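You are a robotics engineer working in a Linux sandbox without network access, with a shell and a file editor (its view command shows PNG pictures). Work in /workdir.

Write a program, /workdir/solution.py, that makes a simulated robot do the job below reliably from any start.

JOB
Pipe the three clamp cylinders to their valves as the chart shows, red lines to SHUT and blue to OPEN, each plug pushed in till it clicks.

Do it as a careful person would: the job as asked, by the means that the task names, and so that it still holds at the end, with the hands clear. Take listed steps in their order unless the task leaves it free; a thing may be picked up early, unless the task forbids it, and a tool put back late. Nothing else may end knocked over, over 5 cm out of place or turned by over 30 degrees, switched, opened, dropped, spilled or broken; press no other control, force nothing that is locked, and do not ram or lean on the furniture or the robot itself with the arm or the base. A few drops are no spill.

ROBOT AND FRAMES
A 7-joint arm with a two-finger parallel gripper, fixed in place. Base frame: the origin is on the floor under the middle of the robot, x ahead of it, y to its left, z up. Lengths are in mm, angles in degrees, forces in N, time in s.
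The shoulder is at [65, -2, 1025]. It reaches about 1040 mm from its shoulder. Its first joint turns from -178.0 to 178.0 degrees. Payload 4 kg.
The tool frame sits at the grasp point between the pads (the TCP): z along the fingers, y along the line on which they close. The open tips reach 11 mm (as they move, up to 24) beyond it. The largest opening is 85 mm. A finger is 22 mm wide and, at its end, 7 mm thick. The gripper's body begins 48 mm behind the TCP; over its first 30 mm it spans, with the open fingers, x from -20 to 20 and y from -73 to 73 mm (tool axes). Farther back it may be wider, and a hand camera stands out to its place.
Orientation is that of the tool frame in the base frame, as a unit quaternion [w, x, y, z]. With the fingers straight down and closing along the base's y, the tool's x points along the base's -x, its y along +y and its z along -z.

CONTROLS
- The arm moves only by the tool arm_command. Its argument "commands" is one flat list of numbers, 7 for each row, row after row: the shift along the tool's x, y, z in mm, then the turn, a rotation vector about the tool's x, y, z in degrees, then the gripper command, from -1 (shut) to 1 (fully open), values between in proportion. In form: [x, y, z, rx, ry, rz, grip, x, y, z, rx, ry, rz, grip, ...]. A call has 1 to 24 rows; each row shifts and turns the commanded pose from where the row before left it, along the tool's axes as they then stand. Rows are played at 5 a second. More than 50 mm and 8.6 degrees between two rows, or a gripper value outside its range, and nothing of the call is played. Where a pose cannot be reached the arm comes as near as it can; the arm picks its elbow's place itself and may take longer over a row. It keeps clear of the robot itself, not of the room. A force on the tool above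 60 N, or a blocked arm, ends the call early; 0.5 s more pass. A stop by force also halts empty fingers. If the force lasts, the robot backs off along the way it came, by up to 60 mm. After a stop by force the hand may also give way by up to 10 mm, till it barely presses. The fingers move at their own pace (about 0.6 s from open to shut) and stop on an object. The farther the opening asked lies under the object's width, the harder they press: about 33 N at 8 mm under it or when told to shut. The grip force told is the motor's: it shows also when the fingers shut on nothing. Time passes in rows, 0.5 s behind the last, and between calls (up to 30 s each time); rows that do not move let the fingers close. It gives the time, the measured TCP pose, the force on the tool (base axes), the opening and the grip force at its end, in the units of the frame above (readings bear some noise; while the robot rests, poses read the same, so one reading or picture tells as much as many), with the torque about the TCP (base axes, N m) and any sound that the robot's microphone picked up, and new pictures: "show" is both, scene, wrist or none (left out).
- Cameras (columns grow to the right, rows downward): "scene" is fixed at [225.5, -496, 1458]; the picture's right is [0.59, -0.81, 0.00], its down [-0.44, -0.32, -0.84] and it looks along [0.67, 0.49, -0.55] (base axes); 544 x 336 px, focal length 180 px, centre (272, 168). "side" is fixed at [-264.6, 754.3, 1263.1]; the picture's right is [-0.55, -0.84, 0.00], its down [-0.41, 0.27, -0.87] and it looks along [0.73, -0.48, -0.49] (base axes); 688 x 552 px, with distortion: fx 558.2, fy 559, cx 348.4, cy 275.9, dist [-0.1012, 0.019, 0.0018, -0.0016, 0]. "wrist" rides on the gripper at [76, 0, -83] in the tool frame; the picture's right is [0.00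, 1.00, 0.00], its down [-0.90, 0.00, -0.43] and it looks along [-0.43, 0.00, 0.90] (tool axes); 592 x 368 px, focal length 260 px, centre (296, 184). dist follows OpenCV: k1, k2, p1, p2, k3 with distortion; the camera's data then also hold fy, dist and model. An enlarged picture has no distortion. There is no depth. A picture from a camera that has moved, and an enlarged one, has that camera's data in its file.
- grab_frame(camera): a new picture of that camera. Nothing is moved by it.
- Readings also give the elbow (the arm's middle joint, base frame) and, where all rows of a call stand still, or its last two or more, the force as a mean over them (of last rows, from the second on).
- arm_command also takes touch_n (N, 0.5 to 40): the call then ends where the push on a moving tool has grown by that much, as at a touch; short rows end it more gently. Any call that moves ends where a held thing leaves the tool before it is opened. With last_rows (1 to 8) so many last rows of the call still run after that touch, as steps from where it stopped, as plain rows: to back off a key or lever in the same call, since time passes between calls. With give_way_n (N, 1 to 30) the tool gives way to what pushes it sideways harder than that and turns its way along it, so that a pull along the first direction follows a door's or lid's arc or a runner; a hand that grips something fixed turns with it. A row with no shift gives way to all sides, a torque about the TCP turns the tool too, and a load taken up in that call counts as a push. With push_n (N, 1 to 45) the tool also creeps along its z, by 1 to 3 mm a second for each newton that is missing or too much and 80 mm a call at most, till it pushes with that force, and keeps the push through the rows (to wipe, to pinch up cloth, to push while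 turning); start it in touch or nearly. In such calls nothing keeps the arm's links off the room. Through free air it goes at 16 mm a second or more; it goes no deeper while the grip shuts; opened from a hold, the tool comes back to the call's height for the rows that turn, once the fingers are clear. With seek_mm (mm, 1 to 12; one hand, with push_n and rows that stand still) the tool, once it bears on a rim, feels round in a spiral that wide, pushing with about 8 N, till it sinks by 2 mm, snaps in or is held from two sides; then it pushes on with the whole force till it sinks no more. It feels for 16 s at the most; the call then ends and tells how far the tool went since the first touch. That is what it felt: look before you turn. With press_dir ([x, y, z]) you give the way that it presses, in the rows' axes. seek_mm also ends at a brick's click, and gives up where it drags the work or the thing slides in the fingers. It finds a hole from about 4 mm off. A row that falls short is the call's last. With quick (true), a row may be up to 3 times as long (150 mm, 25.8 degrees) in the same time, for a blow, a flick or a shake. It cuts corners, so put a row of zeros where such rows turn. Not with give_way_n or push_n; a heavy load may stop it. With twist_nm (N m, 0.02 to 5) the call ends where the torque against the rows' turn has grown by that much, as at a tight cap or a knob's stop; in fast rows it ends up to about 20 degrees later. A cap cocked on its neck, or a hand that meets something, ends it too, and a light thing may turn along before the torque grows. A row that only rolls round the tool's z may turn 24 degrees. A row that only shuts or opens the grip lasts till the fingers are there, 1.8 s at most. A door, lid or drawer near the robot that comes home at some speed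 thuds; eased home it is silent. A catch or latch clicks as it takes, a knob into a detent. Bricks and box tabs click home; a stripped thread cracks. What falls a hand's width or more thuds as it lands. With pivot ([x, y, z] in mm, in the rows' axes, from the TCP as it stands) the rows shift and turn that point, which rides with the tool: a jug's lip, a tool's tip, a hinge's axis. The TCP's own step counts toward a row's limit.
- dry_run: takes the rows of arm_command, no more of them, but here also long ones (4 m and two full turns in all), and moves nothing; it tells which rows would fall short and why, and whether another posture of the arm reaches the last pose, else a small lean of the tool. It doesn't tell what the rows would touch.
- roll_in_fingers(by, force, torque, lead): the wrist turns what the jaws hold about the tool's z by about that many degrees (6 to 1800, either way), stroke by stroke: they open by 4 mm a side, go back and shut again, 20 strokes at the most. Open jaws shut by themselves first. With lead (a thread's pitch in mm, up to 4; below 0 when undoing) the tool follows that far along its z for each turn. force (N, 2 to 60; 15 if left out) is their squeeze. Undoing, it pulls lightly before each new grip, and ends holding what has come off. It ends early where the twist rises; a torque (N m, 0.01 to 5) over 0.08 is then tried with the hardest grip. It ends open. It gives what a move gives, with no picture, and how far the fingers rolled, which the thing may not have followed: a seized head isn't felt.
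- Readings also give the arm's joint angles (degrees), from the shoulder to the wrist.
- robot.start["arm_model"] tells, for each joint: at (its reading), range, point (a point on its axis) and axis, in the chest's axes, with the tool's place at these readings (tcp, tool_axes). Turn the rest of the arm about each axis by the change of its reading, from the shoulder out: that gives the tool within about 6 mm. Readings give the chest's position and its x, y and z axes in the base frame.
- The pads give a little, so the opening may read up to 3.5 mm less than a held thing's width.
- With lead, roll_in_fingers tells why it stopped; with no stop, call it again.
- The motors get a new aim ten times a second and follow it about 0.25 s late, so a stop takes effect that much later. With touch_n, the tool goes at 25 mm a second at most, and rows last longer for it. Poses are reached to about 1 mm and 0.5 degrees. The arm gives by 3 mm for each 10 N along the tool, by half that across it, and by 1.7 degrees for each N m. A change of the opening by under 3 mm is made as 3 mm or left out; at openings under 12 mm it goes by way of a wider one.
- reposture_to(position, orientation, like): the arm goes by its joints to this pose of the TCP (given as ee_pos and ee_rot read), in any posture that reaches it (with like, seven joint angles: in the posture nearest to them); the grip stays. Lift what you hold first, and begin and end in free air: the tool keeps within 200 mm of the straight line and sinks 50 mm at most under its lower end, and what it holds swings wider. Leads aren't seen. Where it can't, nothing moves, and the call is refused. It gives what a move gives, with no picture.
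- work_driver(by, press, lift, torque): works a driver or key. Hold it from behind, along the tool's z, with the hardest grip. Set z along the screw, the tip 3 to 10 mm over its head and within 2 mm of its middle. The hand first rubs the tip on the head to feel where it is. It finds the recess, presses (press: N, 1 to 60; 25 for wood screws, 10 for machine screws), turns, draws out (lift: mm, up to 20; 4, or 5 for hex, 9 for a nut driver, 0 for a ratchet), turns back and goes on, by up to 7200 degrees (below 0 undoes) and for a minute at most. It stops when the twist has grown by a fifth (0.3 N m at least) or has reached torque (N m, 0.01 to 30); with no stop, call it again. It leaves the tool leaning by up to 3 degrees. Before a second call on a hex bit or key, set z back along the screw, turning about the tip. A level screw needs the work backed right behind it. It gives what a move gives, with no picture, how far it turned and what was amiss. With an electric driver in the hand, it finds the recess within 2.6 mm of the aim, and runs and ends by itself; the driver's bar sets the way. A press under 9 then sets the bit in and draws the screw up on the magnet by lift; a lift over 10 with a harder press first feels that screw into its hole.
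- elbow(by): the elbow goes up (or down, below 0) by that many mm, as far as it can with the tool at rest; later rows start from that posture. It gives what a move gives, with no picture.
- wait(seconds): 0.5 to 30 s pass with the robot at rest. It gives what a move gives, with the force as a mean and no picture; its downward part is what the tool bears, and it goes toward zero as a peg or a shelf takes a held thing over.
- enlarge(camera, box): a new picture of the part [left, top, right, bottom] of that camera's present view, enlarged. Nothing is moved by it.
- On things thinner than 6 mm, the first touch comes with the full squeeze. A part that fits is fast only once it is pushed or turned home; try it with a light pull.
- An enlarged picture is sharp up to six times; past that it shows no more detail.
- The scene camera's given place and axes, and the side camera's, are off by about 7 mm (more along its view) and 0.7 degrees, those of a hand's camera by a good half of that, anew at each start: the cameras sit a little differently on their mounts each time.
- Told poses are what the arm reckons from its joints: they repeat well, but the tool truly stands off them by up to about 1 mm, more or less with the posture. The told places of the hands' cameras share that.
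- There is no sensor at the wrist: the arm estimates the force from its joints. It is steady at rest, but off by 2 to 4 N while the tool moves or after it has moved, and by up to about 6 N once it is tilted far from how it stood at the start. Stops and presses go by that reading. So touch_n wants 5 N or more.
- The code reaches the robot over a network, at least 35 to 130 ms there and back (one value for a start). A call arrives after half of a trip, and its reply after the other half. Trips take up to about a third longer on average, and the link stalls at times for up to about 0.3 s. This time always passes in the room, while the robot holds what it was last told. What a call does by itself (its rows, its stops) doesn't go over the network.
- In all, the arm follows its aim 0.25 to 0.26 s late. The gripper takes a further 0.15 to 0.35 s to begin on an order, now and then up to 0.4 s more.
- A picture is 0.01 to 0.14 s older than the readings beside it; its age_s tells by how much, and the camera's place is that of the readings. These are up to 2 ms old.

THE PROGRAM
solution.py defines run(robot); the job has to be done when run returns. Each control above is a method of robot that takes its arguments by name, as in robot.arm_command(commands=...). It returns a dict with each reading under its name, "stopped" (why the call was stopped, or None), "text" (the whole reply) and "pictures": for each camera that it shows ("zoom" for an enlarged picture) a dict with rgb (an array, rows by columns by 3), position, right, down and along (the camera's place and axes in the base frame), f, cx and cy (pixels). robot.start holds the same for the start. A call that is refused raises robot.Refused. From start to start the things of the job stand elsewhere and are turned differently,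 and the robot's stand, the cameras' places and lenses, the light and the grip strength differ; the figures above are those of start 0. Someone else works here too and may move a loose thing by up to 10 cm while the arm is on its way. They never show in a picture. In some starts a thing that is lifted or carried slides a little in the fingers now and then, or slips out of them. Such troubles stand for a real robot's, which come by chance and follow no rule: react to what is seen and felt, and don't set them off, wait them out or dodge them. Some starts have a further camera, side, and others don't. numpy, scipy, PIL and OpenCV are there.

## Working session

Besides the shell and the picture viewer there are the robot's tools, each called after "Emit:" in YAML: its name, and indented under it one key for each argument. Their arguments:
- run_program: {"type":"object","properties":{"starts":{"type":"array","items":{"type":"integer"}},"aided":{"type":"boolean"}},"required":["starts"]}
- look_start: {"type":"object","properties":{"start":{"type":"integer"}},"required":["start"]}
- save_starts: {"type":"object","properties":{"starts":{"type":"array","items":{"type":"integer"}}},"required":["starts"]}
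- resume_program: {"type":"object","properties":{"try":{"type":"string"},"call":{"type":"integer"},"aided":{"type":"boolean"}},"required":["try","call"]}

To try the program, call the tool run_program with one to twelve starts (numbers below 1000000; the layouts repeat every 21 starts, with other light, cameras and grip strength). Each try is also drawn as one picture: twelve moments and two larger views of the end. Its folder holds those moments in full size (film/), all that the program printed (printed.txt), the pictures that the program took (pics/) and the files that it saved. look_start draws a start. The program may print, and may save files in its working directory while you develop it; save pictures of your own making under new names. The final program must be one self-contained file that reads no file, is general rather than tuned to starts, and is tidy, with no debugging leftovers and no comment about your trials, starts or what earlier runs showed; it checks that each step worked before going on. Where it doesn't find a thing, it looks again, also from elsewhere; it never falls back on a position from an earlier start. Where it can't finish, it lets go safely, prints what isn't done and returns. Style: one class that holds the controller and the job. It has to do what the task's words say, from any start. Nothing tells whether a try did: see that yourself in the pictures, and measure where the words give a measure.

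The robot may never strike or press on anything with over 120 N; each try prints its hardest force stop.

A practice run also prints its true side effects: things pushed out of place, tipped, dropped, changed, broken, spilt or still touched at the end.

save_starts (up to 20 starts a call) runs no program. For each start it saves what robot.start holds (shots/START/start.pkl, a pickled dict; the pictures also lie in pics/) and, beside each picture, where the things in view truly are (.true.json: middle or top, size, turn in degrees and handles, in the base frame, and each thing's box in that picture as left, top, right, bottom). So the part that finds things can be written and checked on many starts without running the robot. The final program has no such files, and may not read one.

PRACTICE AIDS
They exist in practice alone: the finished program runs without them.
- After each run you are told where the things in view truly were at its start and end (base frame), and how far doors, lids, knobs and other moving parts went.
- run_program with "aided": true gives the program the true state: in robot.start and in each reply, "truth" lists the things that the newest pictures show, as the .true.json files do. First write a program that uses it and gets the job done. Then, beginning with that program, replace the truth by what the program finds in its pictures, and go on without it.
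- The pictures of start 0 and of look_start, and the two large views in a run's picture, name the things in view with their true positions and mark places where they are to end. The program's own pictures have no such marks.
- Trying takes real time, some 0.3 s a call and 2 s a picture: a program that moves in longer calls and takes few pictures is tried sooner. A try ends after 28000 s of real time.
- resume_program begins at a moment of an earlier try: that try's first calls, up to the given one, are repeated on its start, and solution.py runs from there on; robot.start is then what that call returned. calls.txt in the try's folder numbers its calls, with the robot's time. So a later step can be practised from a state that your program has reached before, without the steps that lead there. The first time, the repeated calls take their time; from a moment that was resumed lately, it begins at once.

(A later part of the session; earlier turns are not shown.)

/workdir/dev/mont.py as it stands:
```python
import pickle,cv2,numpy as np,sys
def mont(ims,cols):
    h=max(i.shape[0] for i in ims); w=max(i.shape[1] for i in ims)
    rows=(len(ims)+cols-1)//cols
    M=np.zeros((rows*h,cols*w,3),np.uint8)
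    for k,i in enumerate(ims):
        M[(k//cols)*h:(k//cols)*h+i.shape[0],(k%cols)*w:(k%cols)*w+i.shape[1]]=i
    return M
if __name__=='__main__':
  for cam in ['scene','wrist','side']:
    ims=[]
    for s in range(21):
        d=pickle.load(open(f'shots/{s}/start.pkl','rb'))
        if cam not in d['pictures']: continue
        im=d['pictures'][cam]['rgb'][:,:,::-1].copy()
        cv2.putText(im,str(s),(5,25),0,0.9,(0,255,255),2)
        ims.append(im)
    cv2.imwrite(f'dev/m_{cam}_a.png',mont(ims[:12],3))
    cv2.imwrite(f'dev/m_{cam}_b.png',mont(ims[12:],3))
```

View /workdir/dev/v.png

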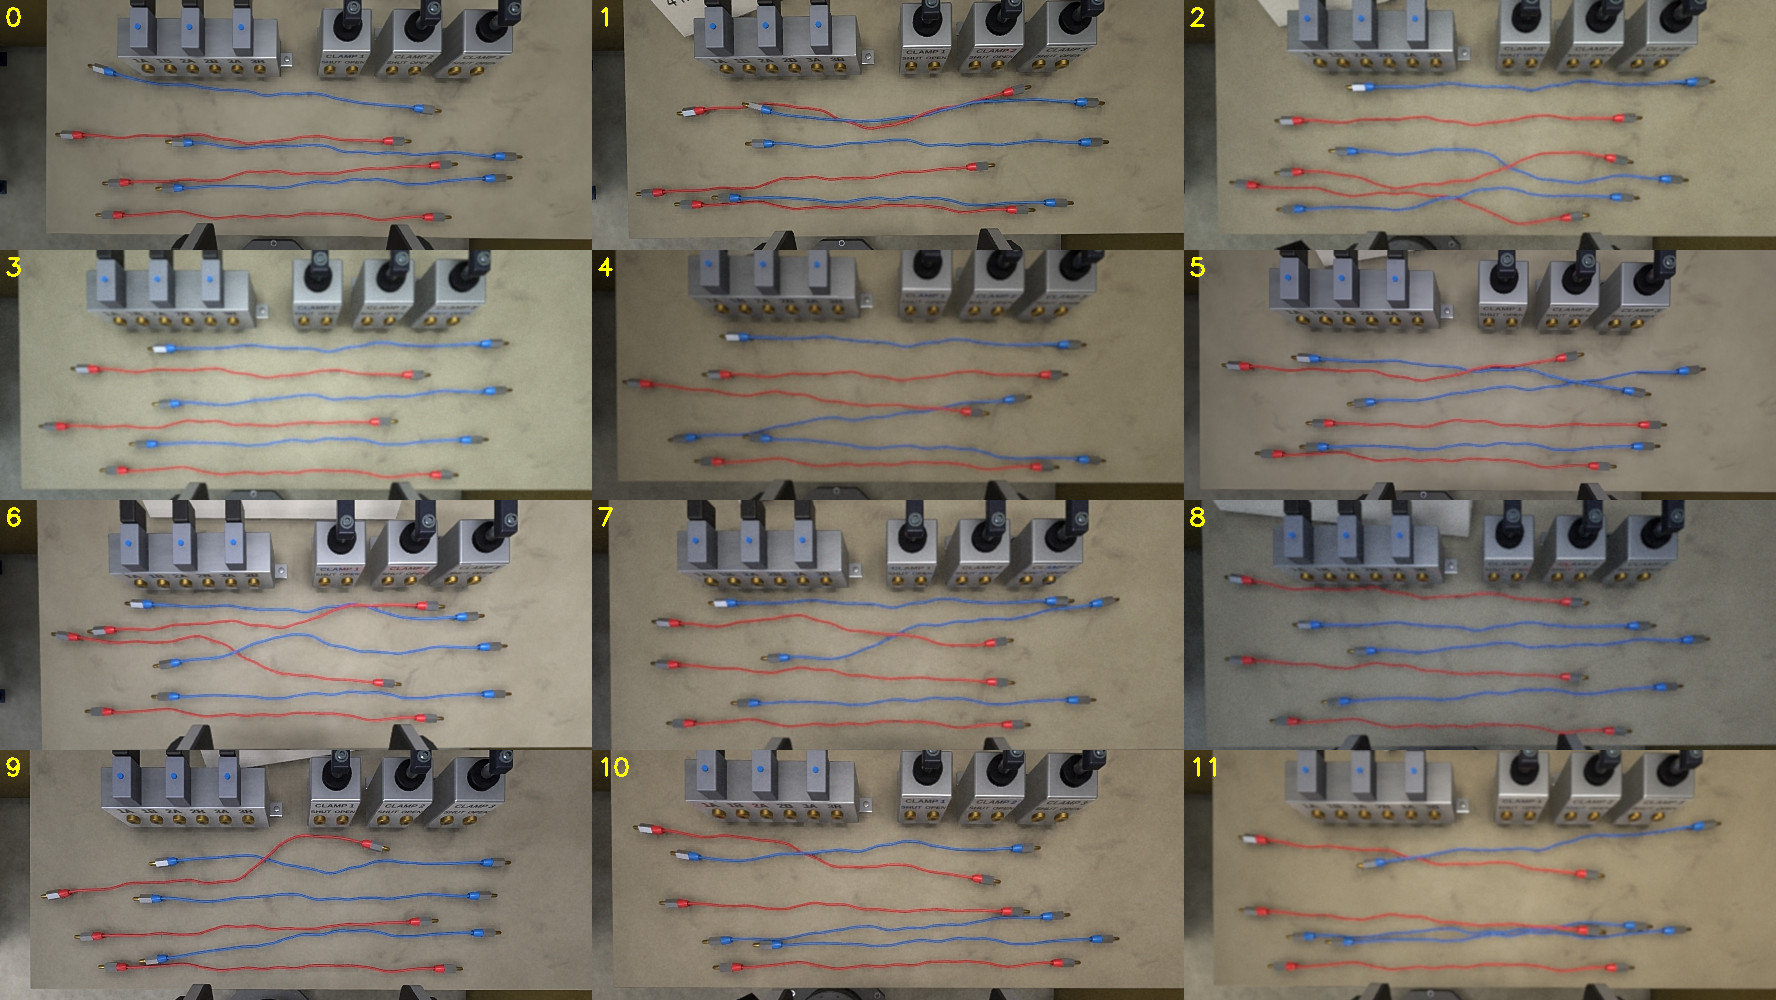

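View /workdir/dev/w.png

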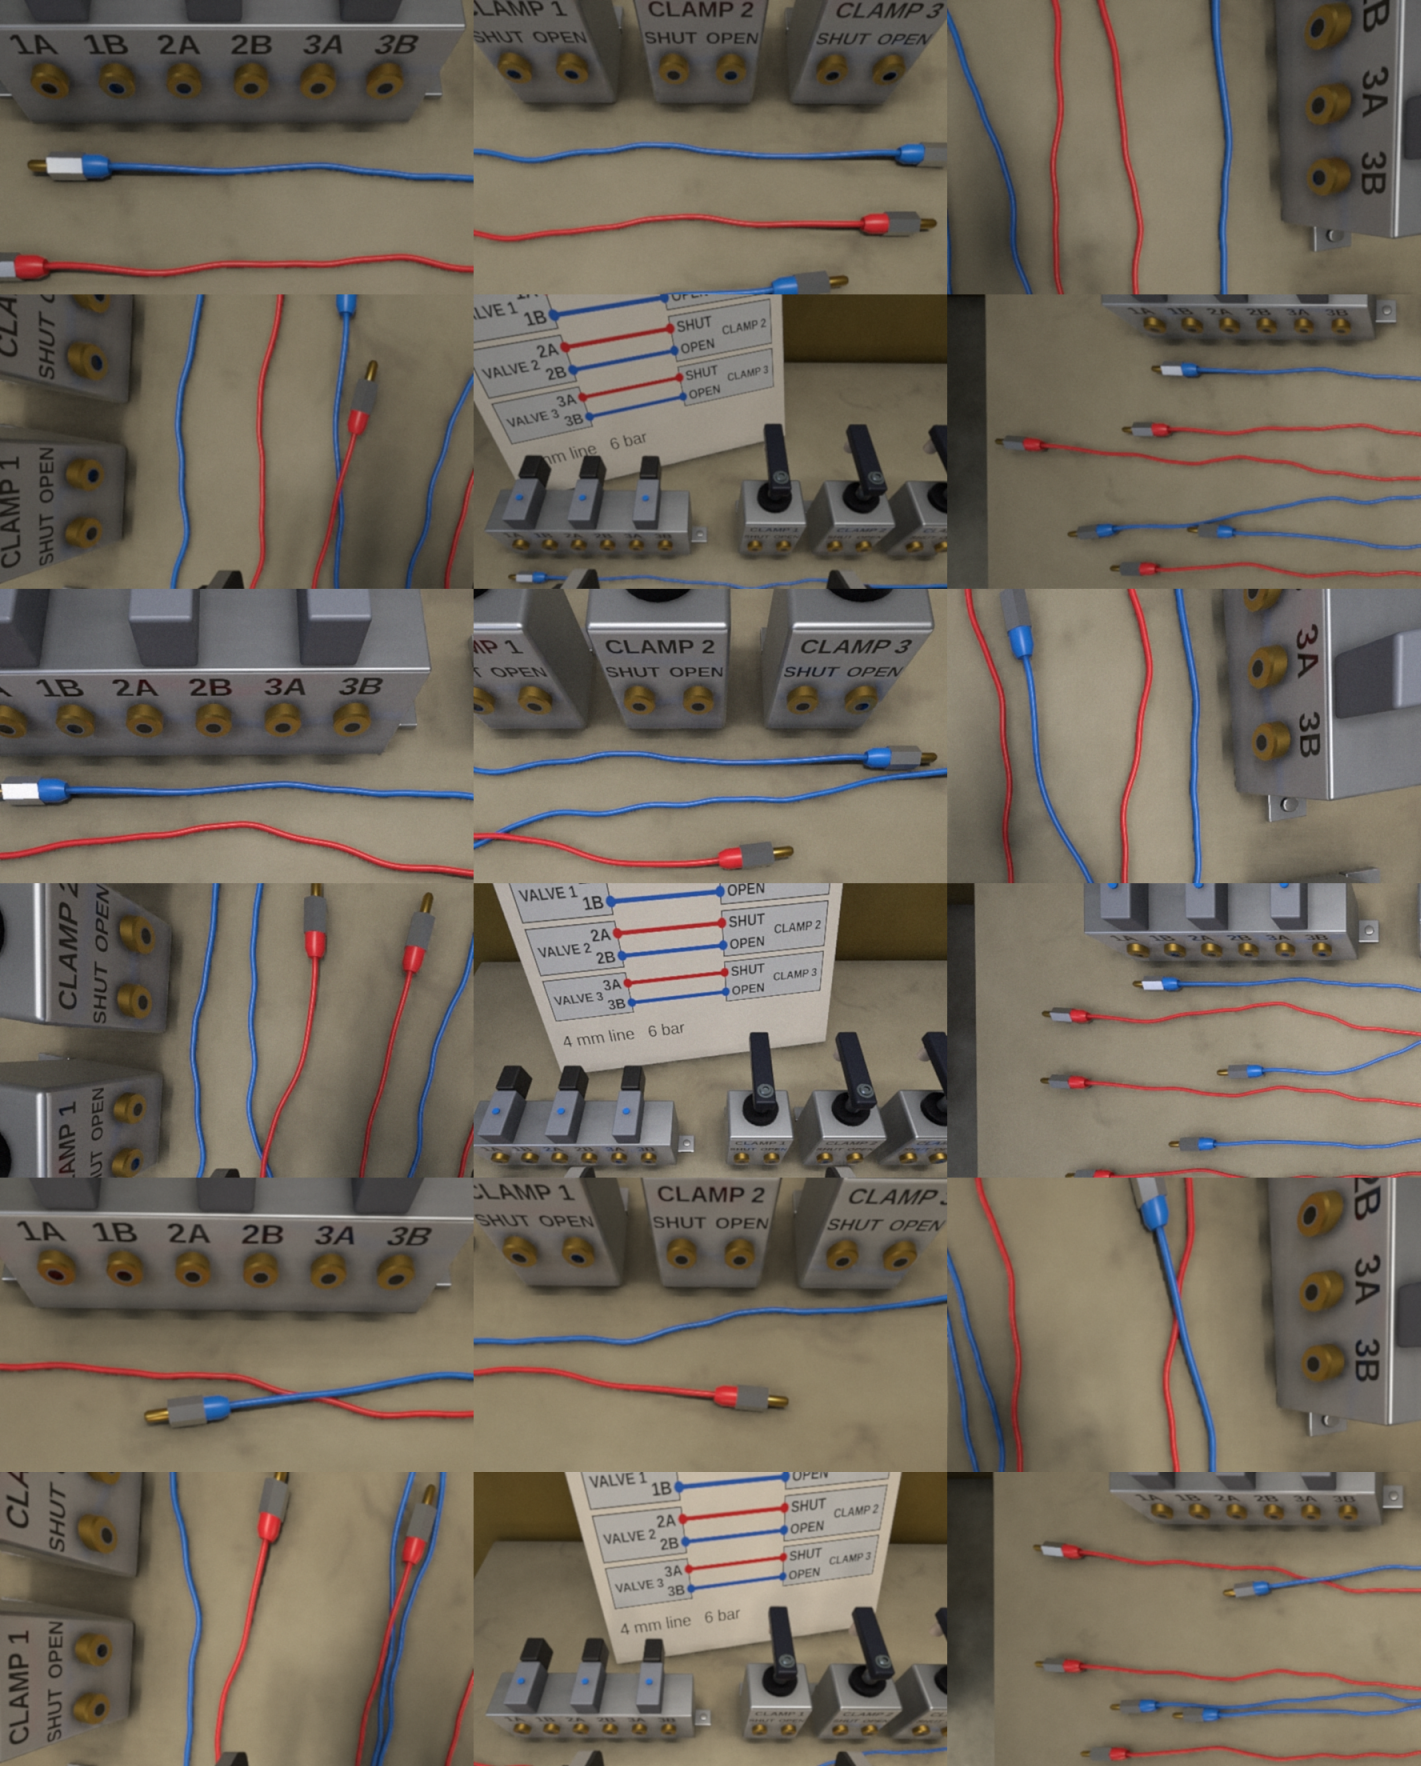

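```bash
cd /workdir; cat > dev/t4.py <<'E'
import sys; sys.path.insert(0,'dev')
from mont import mont
import pickle,cv2,numpy as np
L=lambda s,n:pickle.load(open(f'runs/010_start{s}/{n}.pkl','rb'))['pic']['rgb']
def tints(rgb,table):
    im=cv2.GaussianBlur(rgb.astype(np.float32),(0,0),0.6)*(table.mean()/table).astype(np.float32)
    r,g,b=im[...,0],im[...,1],im[...,2]; s=r+g+b+30
    red=(r-g-np.abs(g-b))/s; blue=(b-r)/s
    brass=((g-b)-np.maximum(0,(r-g)-0.9*(g-b))*1.5)/s
    return red,blue,brass
ims=[]
for s,n in [(4,'s1'),(8,'s1'),(11,'A'),(3,'s2'),(9,'D')]:
    t=np.median(L(s,'s0')[80:220,60:540].reshape(-1,3),0); print(s,t, np.median(L(s,n).reshape(-1,3),0))
    r,b,y=tints(L(s,n),t); print(np.percentile(r,[50,99.5]),np.percentile(b,[50,99.5]),np.percentile(y,[50,99.7]))
    o=np.dstack([b/0.4,y/0.2,r/0.45]).clip(0,1)*255
    ims+=[L(s,n)[:,:,::-1],o.astype(np.uint8)]
cv2.imwrite('dev/v.png',mont(ims,2))
E
python3 dev/t4.py
```

```text
4 [126. 115.  96.] [112. 103.  86.]
[-0.0110243   0.28437439] [0.00509422 0.35657061] [0.00074911 0.15117662]
8 [115. 113. 108.] [112. 111. 107.]
[-0.01153733  0.28768106] [0.002239   0.33819539] [0.00259946 0.14795566]
11 [153. 137. 112.] [114. 106.  92.]
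[-0.01498477  0.29895168] [0.00593481 0.41666641] [0.00030019 0.17857128]
3 [171. 169. 150.] [162. 161. 140.]
[-0.01253193  0.23120468] [-0.00610539  0.3362172 ] [0.00800355 0.14866329]
9 [133. 126. 116.] [112. 106. 100.]
[-0.00662165  0.35285746] [0.00050179 0.4222359 ] [-0.00076007  0.17028943]
```

View /workdir/dev/v.png

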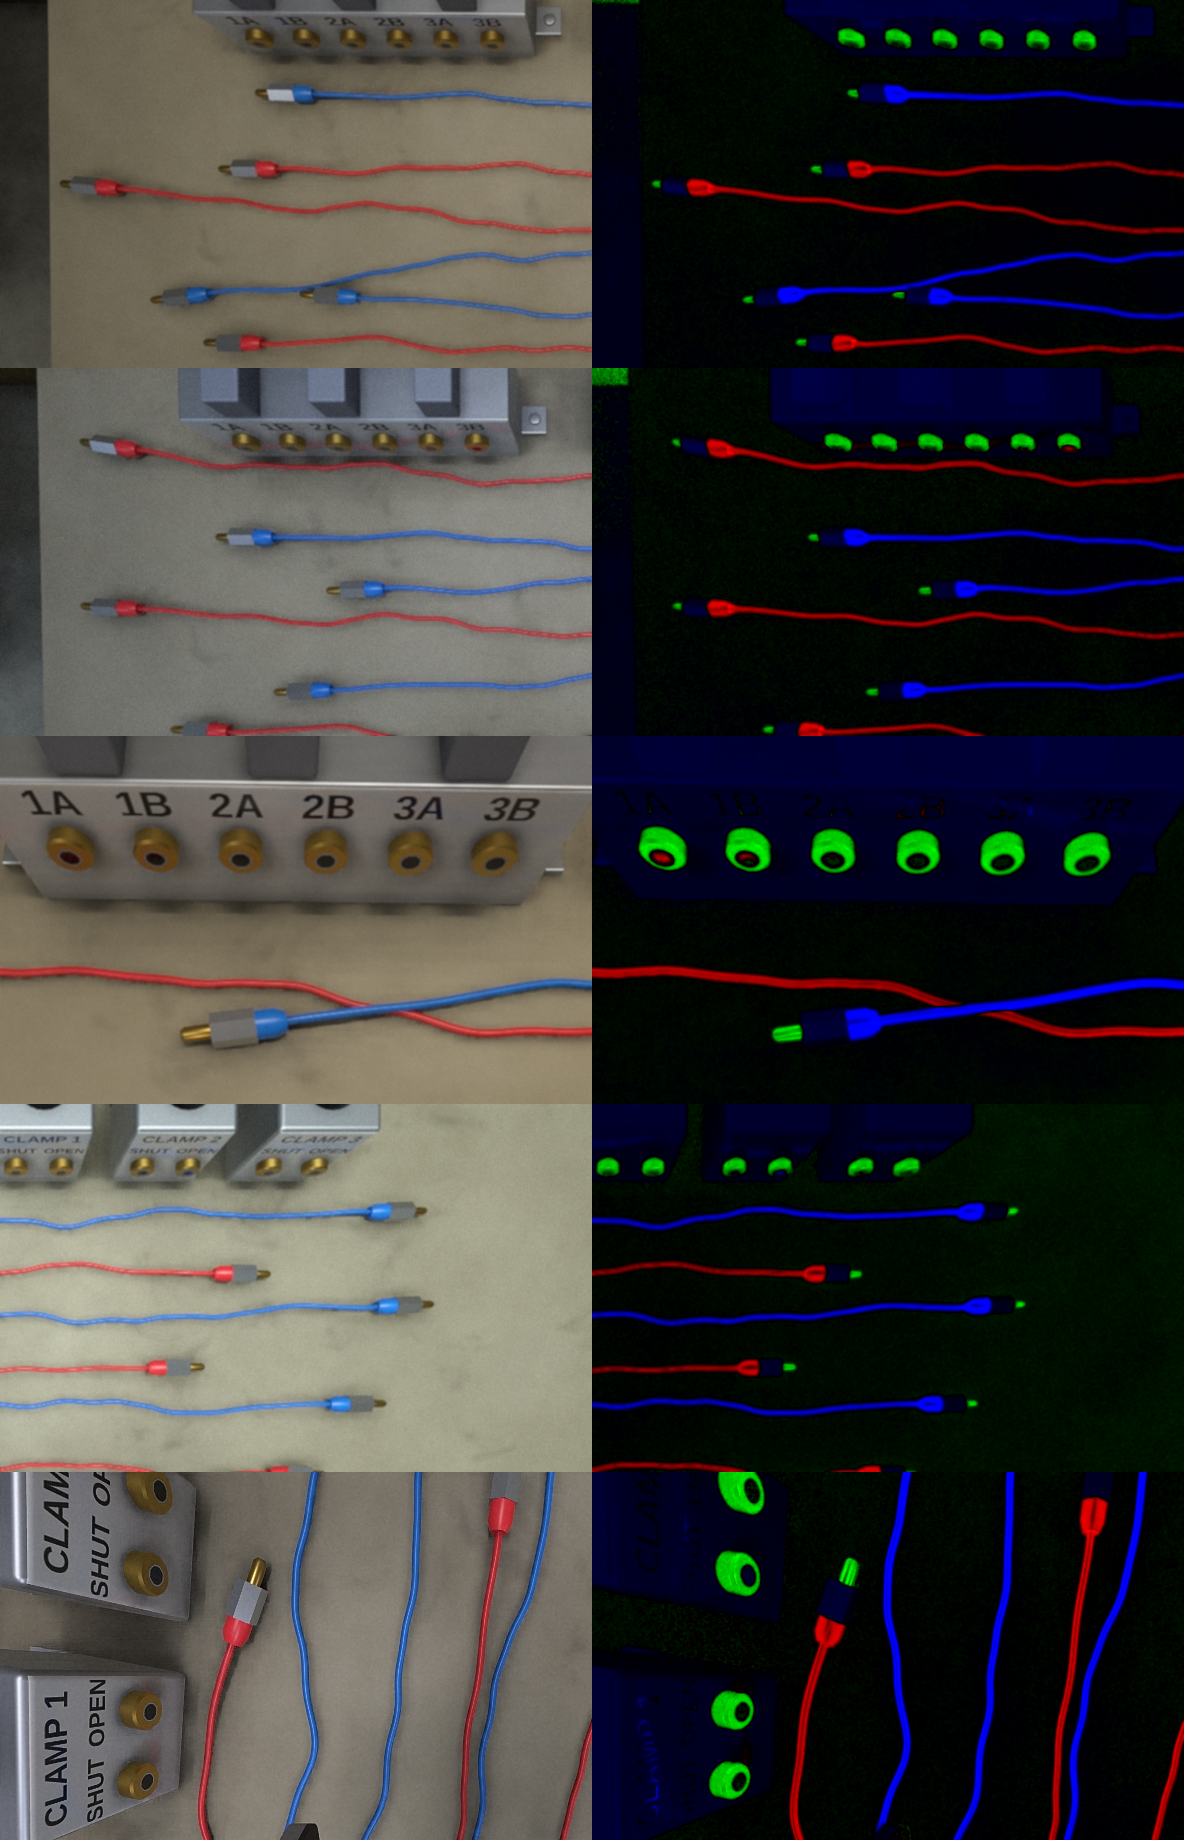

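```bash
cd /workdir; ls; ls dev runs; cat dev/base.py; cat dev/mont.py dev/show.py dev/t4.py
```

```text
dev
pics
runs
shots
solution.py
start0
dev:
base.py
m_scene_a.png
m_scene_b.png
m_side_a.png
m_side_b.png
m_wrist_a.png
m_wrist_b.png
mont.py
show.py
t1.py
t2.py
t3.py
t4.py
v.png
w.png

runs:
003_start0
004_start0
005_start0
006_start0
007_start0
008_start0
009_start0
010_start0
010_start1
010_start10
010_start11
010_start2
010_start3
010_start4
010_start5
010_start6
010_start7
010_start8
010_start9
import numpy as np, pickle, cv2
from scipy.spatial.transform import Rotation as Rot
from scipy.optimize import least_squares
np.set_printoptions(suppress=True,precision=1,linewidth=200)
Z=np.array([0,0,1.])
def unit(v):
    v=np.asarray(v,float); return v/np.linalg.norm(v)
def head(yaw): return np.array([np.cos(np.radians(yaw)),np.sin(np.radians(yaw)),0])
def tool_rot(yaw,tilt):
    h=head(yaw); t=np.radians(tilt)
    z=-Z*np.cos(t)+h*np.sin(t); x=h*np.cos(t)+Z*np.sin(t)
    return np.column_stack([x,np.cross(z,x),z])
class Arm:
    def __init__(s,st):
        m=st['arm_model']; s.at=np.array(m['at']); s.rng=np.array(m['range']); s.pt=np.array(m['point'])+st['chest position']
        s.ax=np.array(m['axis']); s.ax/=np.linalg.norm(s.ax,axis=1)[:,None]; s.tcp=np.array(m['tcp'])+st['chest position']; s.R=np.array(m['tool_axes']).T
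    def fk(s,q):
        R=np.eye(3);t=np.zeros(3)
        for a,p,d in zip(s.ax,s.pt,np.radians(q-s.at)):
            Q=Rot.from_rotvec(a*d).as_matrix(); t=t+R@(p-Q@p); R=R@Q
        return R@s.tcp+t,R@s.R
    def ik(s,p,R,q0=None):
        az=np.degrees(np.arctan2(p[1],p[0]-60))
        if q0 is None:
            h=np.degrees(np.arctan2(R[1,0],R[0,0]))
            q0=np.array([az,35,0,90,0,55,(h-az+180)%360-180.])
        def f(q):
            P,Q=s.fk(q); return np.r_[P-p,Rot.from_matrix(R.T@Q).as_rotvec()*300,q[2]*0.01]
        r=least_squares(f,np.clip(q0,s.rng[:,0]+1,s.rng[:,1]-1),bounds=s.rng.T)
        return r.x,np.linalg.norm(r.fun[:6])
class B:
    def __init__(s,robot):
        s.r=robot; s.last=robot.start; s.g=1.0; s.n=0
        if 'arm_model' in robot.start: s.arm=Arm(robot.start)
        s.sync()
    def sync(s): s.cp,s.cR=s.pos,s.rot
    @property
    def pos(s): return np.array(s.last['ee_pos'],float)
    @property
    def rot(s):
        w,x,y,z=s.last['ee_rot']; return Rot.from_quat([x,y,z,w]).as_matrix()
    def rows(s,p,R,g,step=30,turn=7):
        p0,R0=s.cp,s.cR
        rv=Rot.from_matrix(R0.T@R).as_rotvec()
        n=max(1,int(np.ceil(max(np.linalg.norm(p-p0)/step,np.degrees(np.linalg.norm(rv))/turn))))
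        out=[];Rc=R0
        for i in range(n):
            out.append(list(Rc.T@(p-p0)/n)+list(np.degrees(rv)/n)+[g])
            Rc=Rc@Rot.from_rotvec(rv/n).as_matrix()
        return out
    def log(s,tag,p=None,R=None):
        l=s.last
        extra=[x for x in l['text'].split('\n') if x.split(':')[0] not in ('mean force','clock','ee_pos','ee_rot','wrist_force','moment','grip_width','gripper_force','joint angles','elbow','chest position','chest axes',"joints allow a turn about the tool's z of")]
        print(tag,s.pos,'err',None if p is None else s.pos-p,None if R is None else round(np.degrees(Rot.from_matrix(R.T@s.rot).magnitude()),2),'F',l['wrist_force'],'w',l['grip_width'],l['gripper_force'],'t',l['clock'],np.round(l['joint angles']).astype(int),l['stopped'] or '',extra or '')
    def move(s,p,R=None,g=None,step=30,turn=7,still=0,**kw):
        if g is not None: s.g=g
        if R is None: R=s.cR
        rows=s.rows(np.array(p,float),R,s.g,step,turn)+[[0]*6+[s.g]]*still
        for i in range(0,len(rows),24):
            s.last=s.r.arm_command(commands=[float(v) for r in rows[i:i+24] for v in r],**kw)
            if s.last['stopped']: break
        s.cp,s.cR=np.array(p,float),R
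        if s.last['stopped'] or 'out of reach' in s.last['text']: s.sync()
        s.log('move',p,R)
        return s.last
    def grip(s,w):
        s.g=max(-1,w/85*2-1); s.last=s.r.arm_command(commands=[0]*6+[s.g]); s.log('grip')
    def repo(s,p,R):
        q,e=s.arm.ik(p,R); x,y,z,w=Rot.from_matrix(R).as_quat()
        s.last=s.r.reposture_to(position=[float(v) for v in p],orientation=[w,x,y,z],like=[float(v) for v in q]); s.cp,s.cR=np.array(p,float),R; print('like',q,e); s.log('repo',p,R)
    def grab(s,name,cam='wrist',box=None):
        r=s.r.grab_frame(camera=cam) if box is None else s.r.enlarge(camera=cam,box=[int(v) for v in box])
        p=list(r['pictures'].values())[0]
        pickle.dump(dict(pic=p,pos=s.pos,rot=s.rot,truth=r.get('truth')),open(name+'.pkl','wb'))
        return p
    def ext(s,name,P,cam='side',half=57):
        c=s.r.start['pictures'][cam]; d=P-c['position']; x=c['cx']+c['f']*(d@c['right'])/(d@c['along']); y=c['cy']+c['f']*(d@c['down'])/(d@c['along'])
        return s.grab(name,cam,[x-half,y-half*.8,x+half,y+half*.8])
    def held(s):
        t=[t for t in s.r.grab_frame(camera='wrist')['truth'] if 'plug' in t['name']]
        t=min(t,key=lambda t:np.linalg.norm(t['centre']-s.pos)); print('  truth',t['centre'],t['yaw'],t['tilt'],t['foot_top_z'],'in tool',s.rot.T@(t['centre']-s.pos)); return t
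import pickle,cv2,numpy as np,sys
def mont(ims,cols):
    h=max(i.shape[0] for i in ims); w=max(i.shape[1] for i in ims)
    rows=(len(ims)+cols-1)//cols
    M=np.zeros((rows*h,cols*w,3),np.uint8)
    for k,i in enumerate(ims):
        M[(k//cols)*h:(k//cols)*h+i.shape[0],(k%cols)*w:(k%cols)*w+i.shape[1]]=i
    return M
if __name__=='__main__':
  for cam in ['scene','wrist','side']:
    ims=[]
    for s in range(21):
        d=pickle.load(open(f'shots/{s}/start.pkl','rb'))
        if cam not in d['pictures']: continue
        im=d['pictures'][cam]['rgb'][:,:,::-1].copy()
        cv2.putText(im,str(s),(5,25),0,0.9,(0,255,255),2)
        ims.append(im)
    cv2.imwrite(f'dev/m_{cam}_a.png',mont(ims[:12],3))
    cv2.imwrite(f'dev/m_{cam}_b.png',mont(ims[12:],3))
import sys,cv2,pickle,numpy as np
sys.path.insert(0,'/workdir/dev')
from mont import mont
out=sys.argv[1]; cols=int(sys.argv[2]); ims=[]
for f in sys.argv[3:]:
    im=pickle.load(open(f,'rb'))['pic']['rgb'][:,:,::-1].copy() if f.endswith('pkl') else cv2.imread(f)
    cv2.putText(im,f.split('/')[-1][:-4],(4,14),0,0.5,(0,255,255),1); ims.append(im)
cv2.imwrite(out,mont(ims,cols))
import sys; sys.path.insert(0,'dev')
from mont import mont
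import pickle,cv2,numpy as np
L=lambda s,n:pickle.load(open(f'runs/010_start{s}/{n}.pkl','rb'))['pic']['rgb']
def tints(rgb,table):
    im=cv2.GaussianBlur(rgb.astype(np.float32),(0,0),0.6)*(table.mean()/table).astype(np.float32)
    r,g,b=im[...,0],im[...,1],im[...,2]; s=r+g+b+30
    red=(r-g-np.abs(g-b))/s; blue=(b-r)/s
    brass=((g-b)-np.maximum(0,(r-g)-0.9*(g-b))*1.5)/s
    return red,blue,brass
ims=[]
for s,n in [(4,'s1'),(8,'s1'),(11,'A'),(3,'s2'),(9,'D')]:
    t=np.median(L(s,'s0')[80:220,60:540].reshape(-1,3),0); print(s,t, np.median(L(s,n).reshape(-1,3),0))
    r,b,y=tints(L(s,n),t); print(np.percentile(r,[50,99.5]),np.percentile(b,[50,99.5]),np.percentile(y,[50,99.7]))
    o=np.dstack([b/0.4,y/0.2,r/0.45]).clip(0,1)*255
    ims+=[L(s,n)[:,:,::-1],o.astype(np.uint8)]
cv2.imwrite('dev/v.png',mont(ims,2))
```

```bash
cd /workdir; tail -n 90 solution.py; ls runs/010_start0 runs/010_start0/pics; cat shots/0/pics/*wrist*.true.json | head -60
```

```text
    def __init__(s,st):
        m=st['arm_model']; s.at=np.array(m['at']); s.rng=np.array(m['range']); s.pt=np.array(m['point'])+st['chest position']
        s.ax=np.array(m['axis']); s.ax/=np.linalg.norm(s.ax,axis=1)[:,None]; s.tcp=np.array(m['tcp'])+st['chest position']; s.R=np.array(m['tool_axes']).T
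    def fk(s,q):
        R=np.eye(3);t=np.zeros(3)
        for a,p,d in zip(s.ax,s.pt,np.radians(q-s.at)):
            Q=Rot.from_rotvec(a*d).as_matrix(); t=t+R@(p-Q@p); R=R@Q
        return R@s.tcp+t,R@s.R
    def ik(s,p,R,q0=None):
        az=np.degrees(np.arctan2(p[1],p[0]-60))
        if q0 is None:
            h=np.degrees(np.arctan2(R[1,0],R[0,0]))
            q0=np.array([az,35,0,90,0,55,(h-az+180)%360-180.])
        def f(q):
            P,Q=s.fk(q); return np.r_[P-p,Rot.from_matrix(R.T@Q).as_rotvec()*300,q[2]*0.01]
        r=least_squares(f,np.clip(q0,s.rng[:,0]+1,s.rng[:,1]-1),bounds=s.rng.T)
        return r.x,np.linalg.norm(r.fun[:6])
class B:
    def __init__(s,robot):
        s.r=robot; s.last=robot.start; s.g=1.0; s.n=0
        if 'arm_model' in robot.start: s.arm=Arm(robot.start)
        s.sync()
    def sync(s): s.cp,s.cR=s.pos,s.rot
    @property
    def pos(s): return np.array(s.last['ee_pos'],float)
    @property
    def rot(s):
        w,x,y,z=s.last['ee_rot']; return Rot.from_quat([x,y,z,w]).as_matrix()
    def rows(s,p,R,g,step=30,turn=7):
        p0,R0=s.cp,s.cR
        rv=Rot.from_matrix(R0.T@R).as_rotvec()
        n=max(1,int(np.ceil(max(np.linalg.norm(p-p0)/step,np.degrees(np.linalg.norm(rv))/turn))))
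        out=[];Rc=R0
        for i in range(n):
            out.append(list(Rc.T@(p-p0)/n)+list(np.degrees(rv)/n)+[g])
            Rc=Rc@Rot.from_rotvec(rv/n).as_matrix()
        return out
    def log(s,tag,p=None,R=None):
        l=s.last
        extra=[x for x in l['text'].split('\n') if x.split(':')[0] not in ('mean force','clock','ee_pos','ee_rot','wrist_force','moment','grip_width','gripper_force','joint angles','elbow','chest position','chest axes',"joints allow a turn about the tool's z of")]
        print(tag,s.pos,'err',None if p is None else s.pos-p,None if R is None else round(np.degrees(Rot.from_matrix(R.T@s.rot).magnitude()),2),'F',l['wrist_force'],'w',l['grip_width'],l['gripper_force'],'t',l['clock'],np.round(l['joint angles']).astype(int),l['stopped'] or '',extra or '')
    def move(s,p,R=None,g=None,step=30,turn=7,still=0,**kw):
        if g is not None: s.g=g
        if R is None: R=s.cR
        rows=s.rows(np.array(p,float),R,s.g,step,turn)+[[0]*6+[s.g]]*still
        for i in range(0,len(rows),24):
            s.last=s.r.arm_command(commands=[float(v) for r in rows[i:i+24] for v in r],**kw)
            if s.last['stopped']: break
        s.cp,s.cR=np.array(p,float),R
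        if s.last['stopped'] or 'out of reach' in s.last['text']: s.sync()
        s.log('move',p,R)
        return s.last
    def grip(s,w):
        s.g=max(-1,w/85*2-1); s.last=s.r.arm_command(commands=[0]*6+[s.g]); s.log('grip')
    def repo(s,p,R):
        q,e=s.arm.ik(p,R); x,y,z,w=Rot.from_matrix(R).as_quat()
        s.last=s.r.reposture_to(position=[float(v) for v in p],orientation=[w,x,y,z],like=[float(v) for v in q]); s.cp,s.cR=np.array(p,float),R; print('like',q,e); s.log('repo',p,R)
    def grab(s,name,cam='wrist',box=None):
        r=s.r.grab_frame(camera=cam) if box is None else s.r.enlarge(camera=cam,box=[int(v) for v in box])
        p=list(r['pictures'].values())[0]
        pickle.dump(dict(pic=p,pos=s.pos,rot=s.rot,truth=r.get('truth')),open(name+'.pkl','wb'))
        return p
    def ext(s,name,P,cam='side',half=57):
        c=s.r.start['pictures'][cam]; d=P-c['position']; x=c['cx']+c['f']*(d@c['right'])/(d@c['along']); y=c['cy']+c['f']*(d@c['down'])/(d@c['along'])
        return s.grab(name,cam,[x-half,y-half*.8,x+half,y+half*.8])
    def held(s):
        t=[t for t in s.r.grab_frame(camera='wrist')['truth'] if 'plug' in t['name']]
        t=min(t,key=lambda t:np.linalg.norm(t['centre']-s.pos)); print('  truth',t['centre'],t['yaw'],t['tilt'],t['foot_top_z'],'in tool',s.rot.T@(t['centre']-s.pos)); return t
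def run(robot):
    b=B(robot)
    T=robot.start['truth']
    c=np.mean([t['centre'] for t in T if 'line' in t['name']],0); c[2]=740
    yaw=np.median([t['yaw'] for t in T if 'plug' in t['name']]); yaw=round(yaw/45)*45
    u=head(yaw); v=head(yaw+90); CAM=np.array([76.5,0,-85.])
    pickle.dump(dict(c=c,yaw=yaw,start={k:v for k,v in robot.start.items() if k!='pictures'}),open('meta.pkl','wb'))
    def at(du,dv,h,hd,tilt,repo=False):
        R=tool_rot(yaw+hd,tilt); p=c+u*du+v*dv+Z*h-R@CAM
        (b.repo if repo else b.move)(p,R,**({} if repo else dict(step=40,turn=8,still=1)))
    def zoom(name,P,z):
        p=b.pos+b.rot@CAM; d=b.rot.T@(P-p); al=np.array([-.4299,0,.9029]); dn=np.array([-.9029,0,-.4299])
        x=296+260.2*d[1]/(d@al); y=184+260.2*(d@dn)/(d@al); w,h=296/z,184/z
        x=np.clip(x,w,592-w); y=np.clip(y,h,368-h)
        b.grab(name,box=[x-w,y-h,x+w,y+h])
    at(-40,-20,450,0,25,True); b.grab('s0'); b.grab('s1',box=[0,40,296,224]); b.grab('s2',box=[296,40,592,224])
    at(-10,0,400,0,55); b.grab('chart',box=[98,0,494,246])
    M=c+u*137+v*135+Z*40; K=c+u*137-v*180+Z*40
    at(-20,135,230,0,40); zoom('A',M,2)
    at(-10,80,230,80,15); zoom('C',M,1.7)
    at(-20,-180,230,0,40); zoom('B',K,1.7)
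    at(-10,-130,230,-80,15); zoom('D',K,1.5)
runs/010_start0:
A.pkl
B.pkl
C.pkl
D.pkl
calls.txt
chart.pkl
film
film.png
meta.pkl
pics
printed.txt
s0.pkl
s1.pkl
s2.pkl
solution.py

runs/010_start0/pics:
000_scene.json
000_scene.png
000_side.json
000_side.png
000_wrist.json
000_wrist.png
003_wrist.json
003_wrist.png
004_zoom.json
004_zoom.png
005_zoom.json
005_zoom.png
007_zoom.json
007_zoom.png
010_zoom.json
010_zoom.png
012_zoom.json
012_zoom.png
015_zoom.json
015_zoom.png
017_zoom.json
017_zoom.png
{"time_s": 0.0, "things": [{"name": "red air line", "centre": [348.0, 256.0, 743.0], "corners": [[161.0, 441.0, 747.0], [535.0, 70.0, 747.0], [535.0, 70.0, 747.0], [161.0, 441.0, 747.0]], "top_z": 748.0, "box": [217, 116, 359, 248]}, {"name": "red air plug", "centre": [146.0, 456.0, 747.0], "size": [16.0, 14.0, 48.0], "yaw": 45.0, "tilt": 90, "foot_top_z": [736.0, 757.0], "box": [357, 94, 383, 119]}, {"name": "red air plug", "centre": [550.0, 55.0, 747.0], "size": [16.0, 14.0, 48.0], "yaw": 45.0, "tilt": 90, "foot_top_z": [736.0, 757.0]}, {"name": "red air line", "centre": [407.0, 300.0, 743.0], "corners": [[210.0, 474.0, 747.0], [605.0, 126.0, 747.0], [605.0, 126.0, 747.0], [210.0, 474.0, 747.0]], "top_z": 748.0, "box": [208, 145, 375, 304]}, {"name": "red air plug", "centre": [193.0, 488.0, 747.0], "size": [16.0, 14.0, 48.0], "yaw": 49.0, "tilt": 90, "foot_top_z": [736.0, 757.0], "box": [373, 123, 397, 147]}, {"name": "red air plug", "centre": [621.0, 112.0, 747.0], "size": [16.0, 14.0, 48.0], "yaw": 49.0, "tilt": 90, "foot_top_z": [736.0, 757.0], "box": [197, 301, 210, 315]}, {"name": "red air line", "centre": [394.0, 401.0, 743.0], "corners": [[209.0, 589.0, 747.0], [577.0, 213.0, 747.0], [577.0, 213.0, 747.0], [209.0, 589.0, 747.0]], "top_z": 748.0, "box": [244, 144, 442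, 296]}, {"name": "red air plug", "centre": [194.0, 604.0, 747.0], "size": [16.0, 14.0, 48.0], "yaw": 44.0, "tilt": 90, "foot_top_z": [736.0, 757.0], "box": [439, 125, 467, 147]}, {"name": "red air plug", "centre": [593.0, 197.0, 747.0], "size": [16.0, 14.0, 48.0], "yaw": 44.0, "tilt": 90, "foot_top_z": [736.0, 757.0], "box": [230, 293, 246, 306]}, {"name": "blue air line", "centre": [462.0, 223.0, 743.0], "corners": [[269.0, 401.0, 747.0], [656.0, 45.0, 747.0], [656.0, 45.0, 747.0], [269.0, 401.0, 747.0]], "top_z": 748.0, "box": [205, 176, 331, 289]}, {"name": "blue air plug", "centre": [253.0, 416.0, 747.0], "size": [16.0, 14.0, 48.0], "yaw": 47.0, "tilt": 90, "foot_top_z": [736.0, 757.0], "box": [329, 157, 351, 178]}, {"name": "blue air plug", "centre": [672.0, 30.0, 747.0], "size": [16.0, 14.0, 48.0], "yaw": 47.0, "tilt": 90, "foot_top_z": [736.0, 757.0]}, {"name": "blue air line", "centre": [516.0, 253.0, 743.0], "corners": [[695.0, 61.0, 747.0], [695.0, 61.0, 747.0], [336.0, 445.0, 747.0], [336.0, 445.0, 747.0]], "top_z": 748.0, "box": [191, 207, 352, 326]}, {"name": "blue air plug", "centre": [321.0, 461.0, 747.0], "size": [16.0, 14.0, 48.0], "yaw": 43.0, "tilt": 90, "foot_top_z": [736.0, 757.0], "box": [350, 192, 372, 209]}, {"name": "blue air plug", "centre": [710.0, 45.0, 747.0], "size": [16.0, 14.0, 48.0], "yaw": 43.0, "tilt": 90, "foot_top_z": [736.0, 757.0]}, {"name": "blue air line", "centre": [487.0, 421.0, 743.0], "corners": [[654.0, 217.0, 747.0], [654.0, 217.0, 747.0], [324.0, 627.0, 747.0], [324.0, 627.0, 747.0]], "top_z": 748.0, "box": [248, 202, 447, 319]}]}
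```

```bash
cd /workdir; python3 dev/show.py dev/v.png 3 runs/010_start0/{s0,s1,s2,chart,A,B,C,D}.pkl runs/006_start0/f1.pkl
```

```text
(no output)
```

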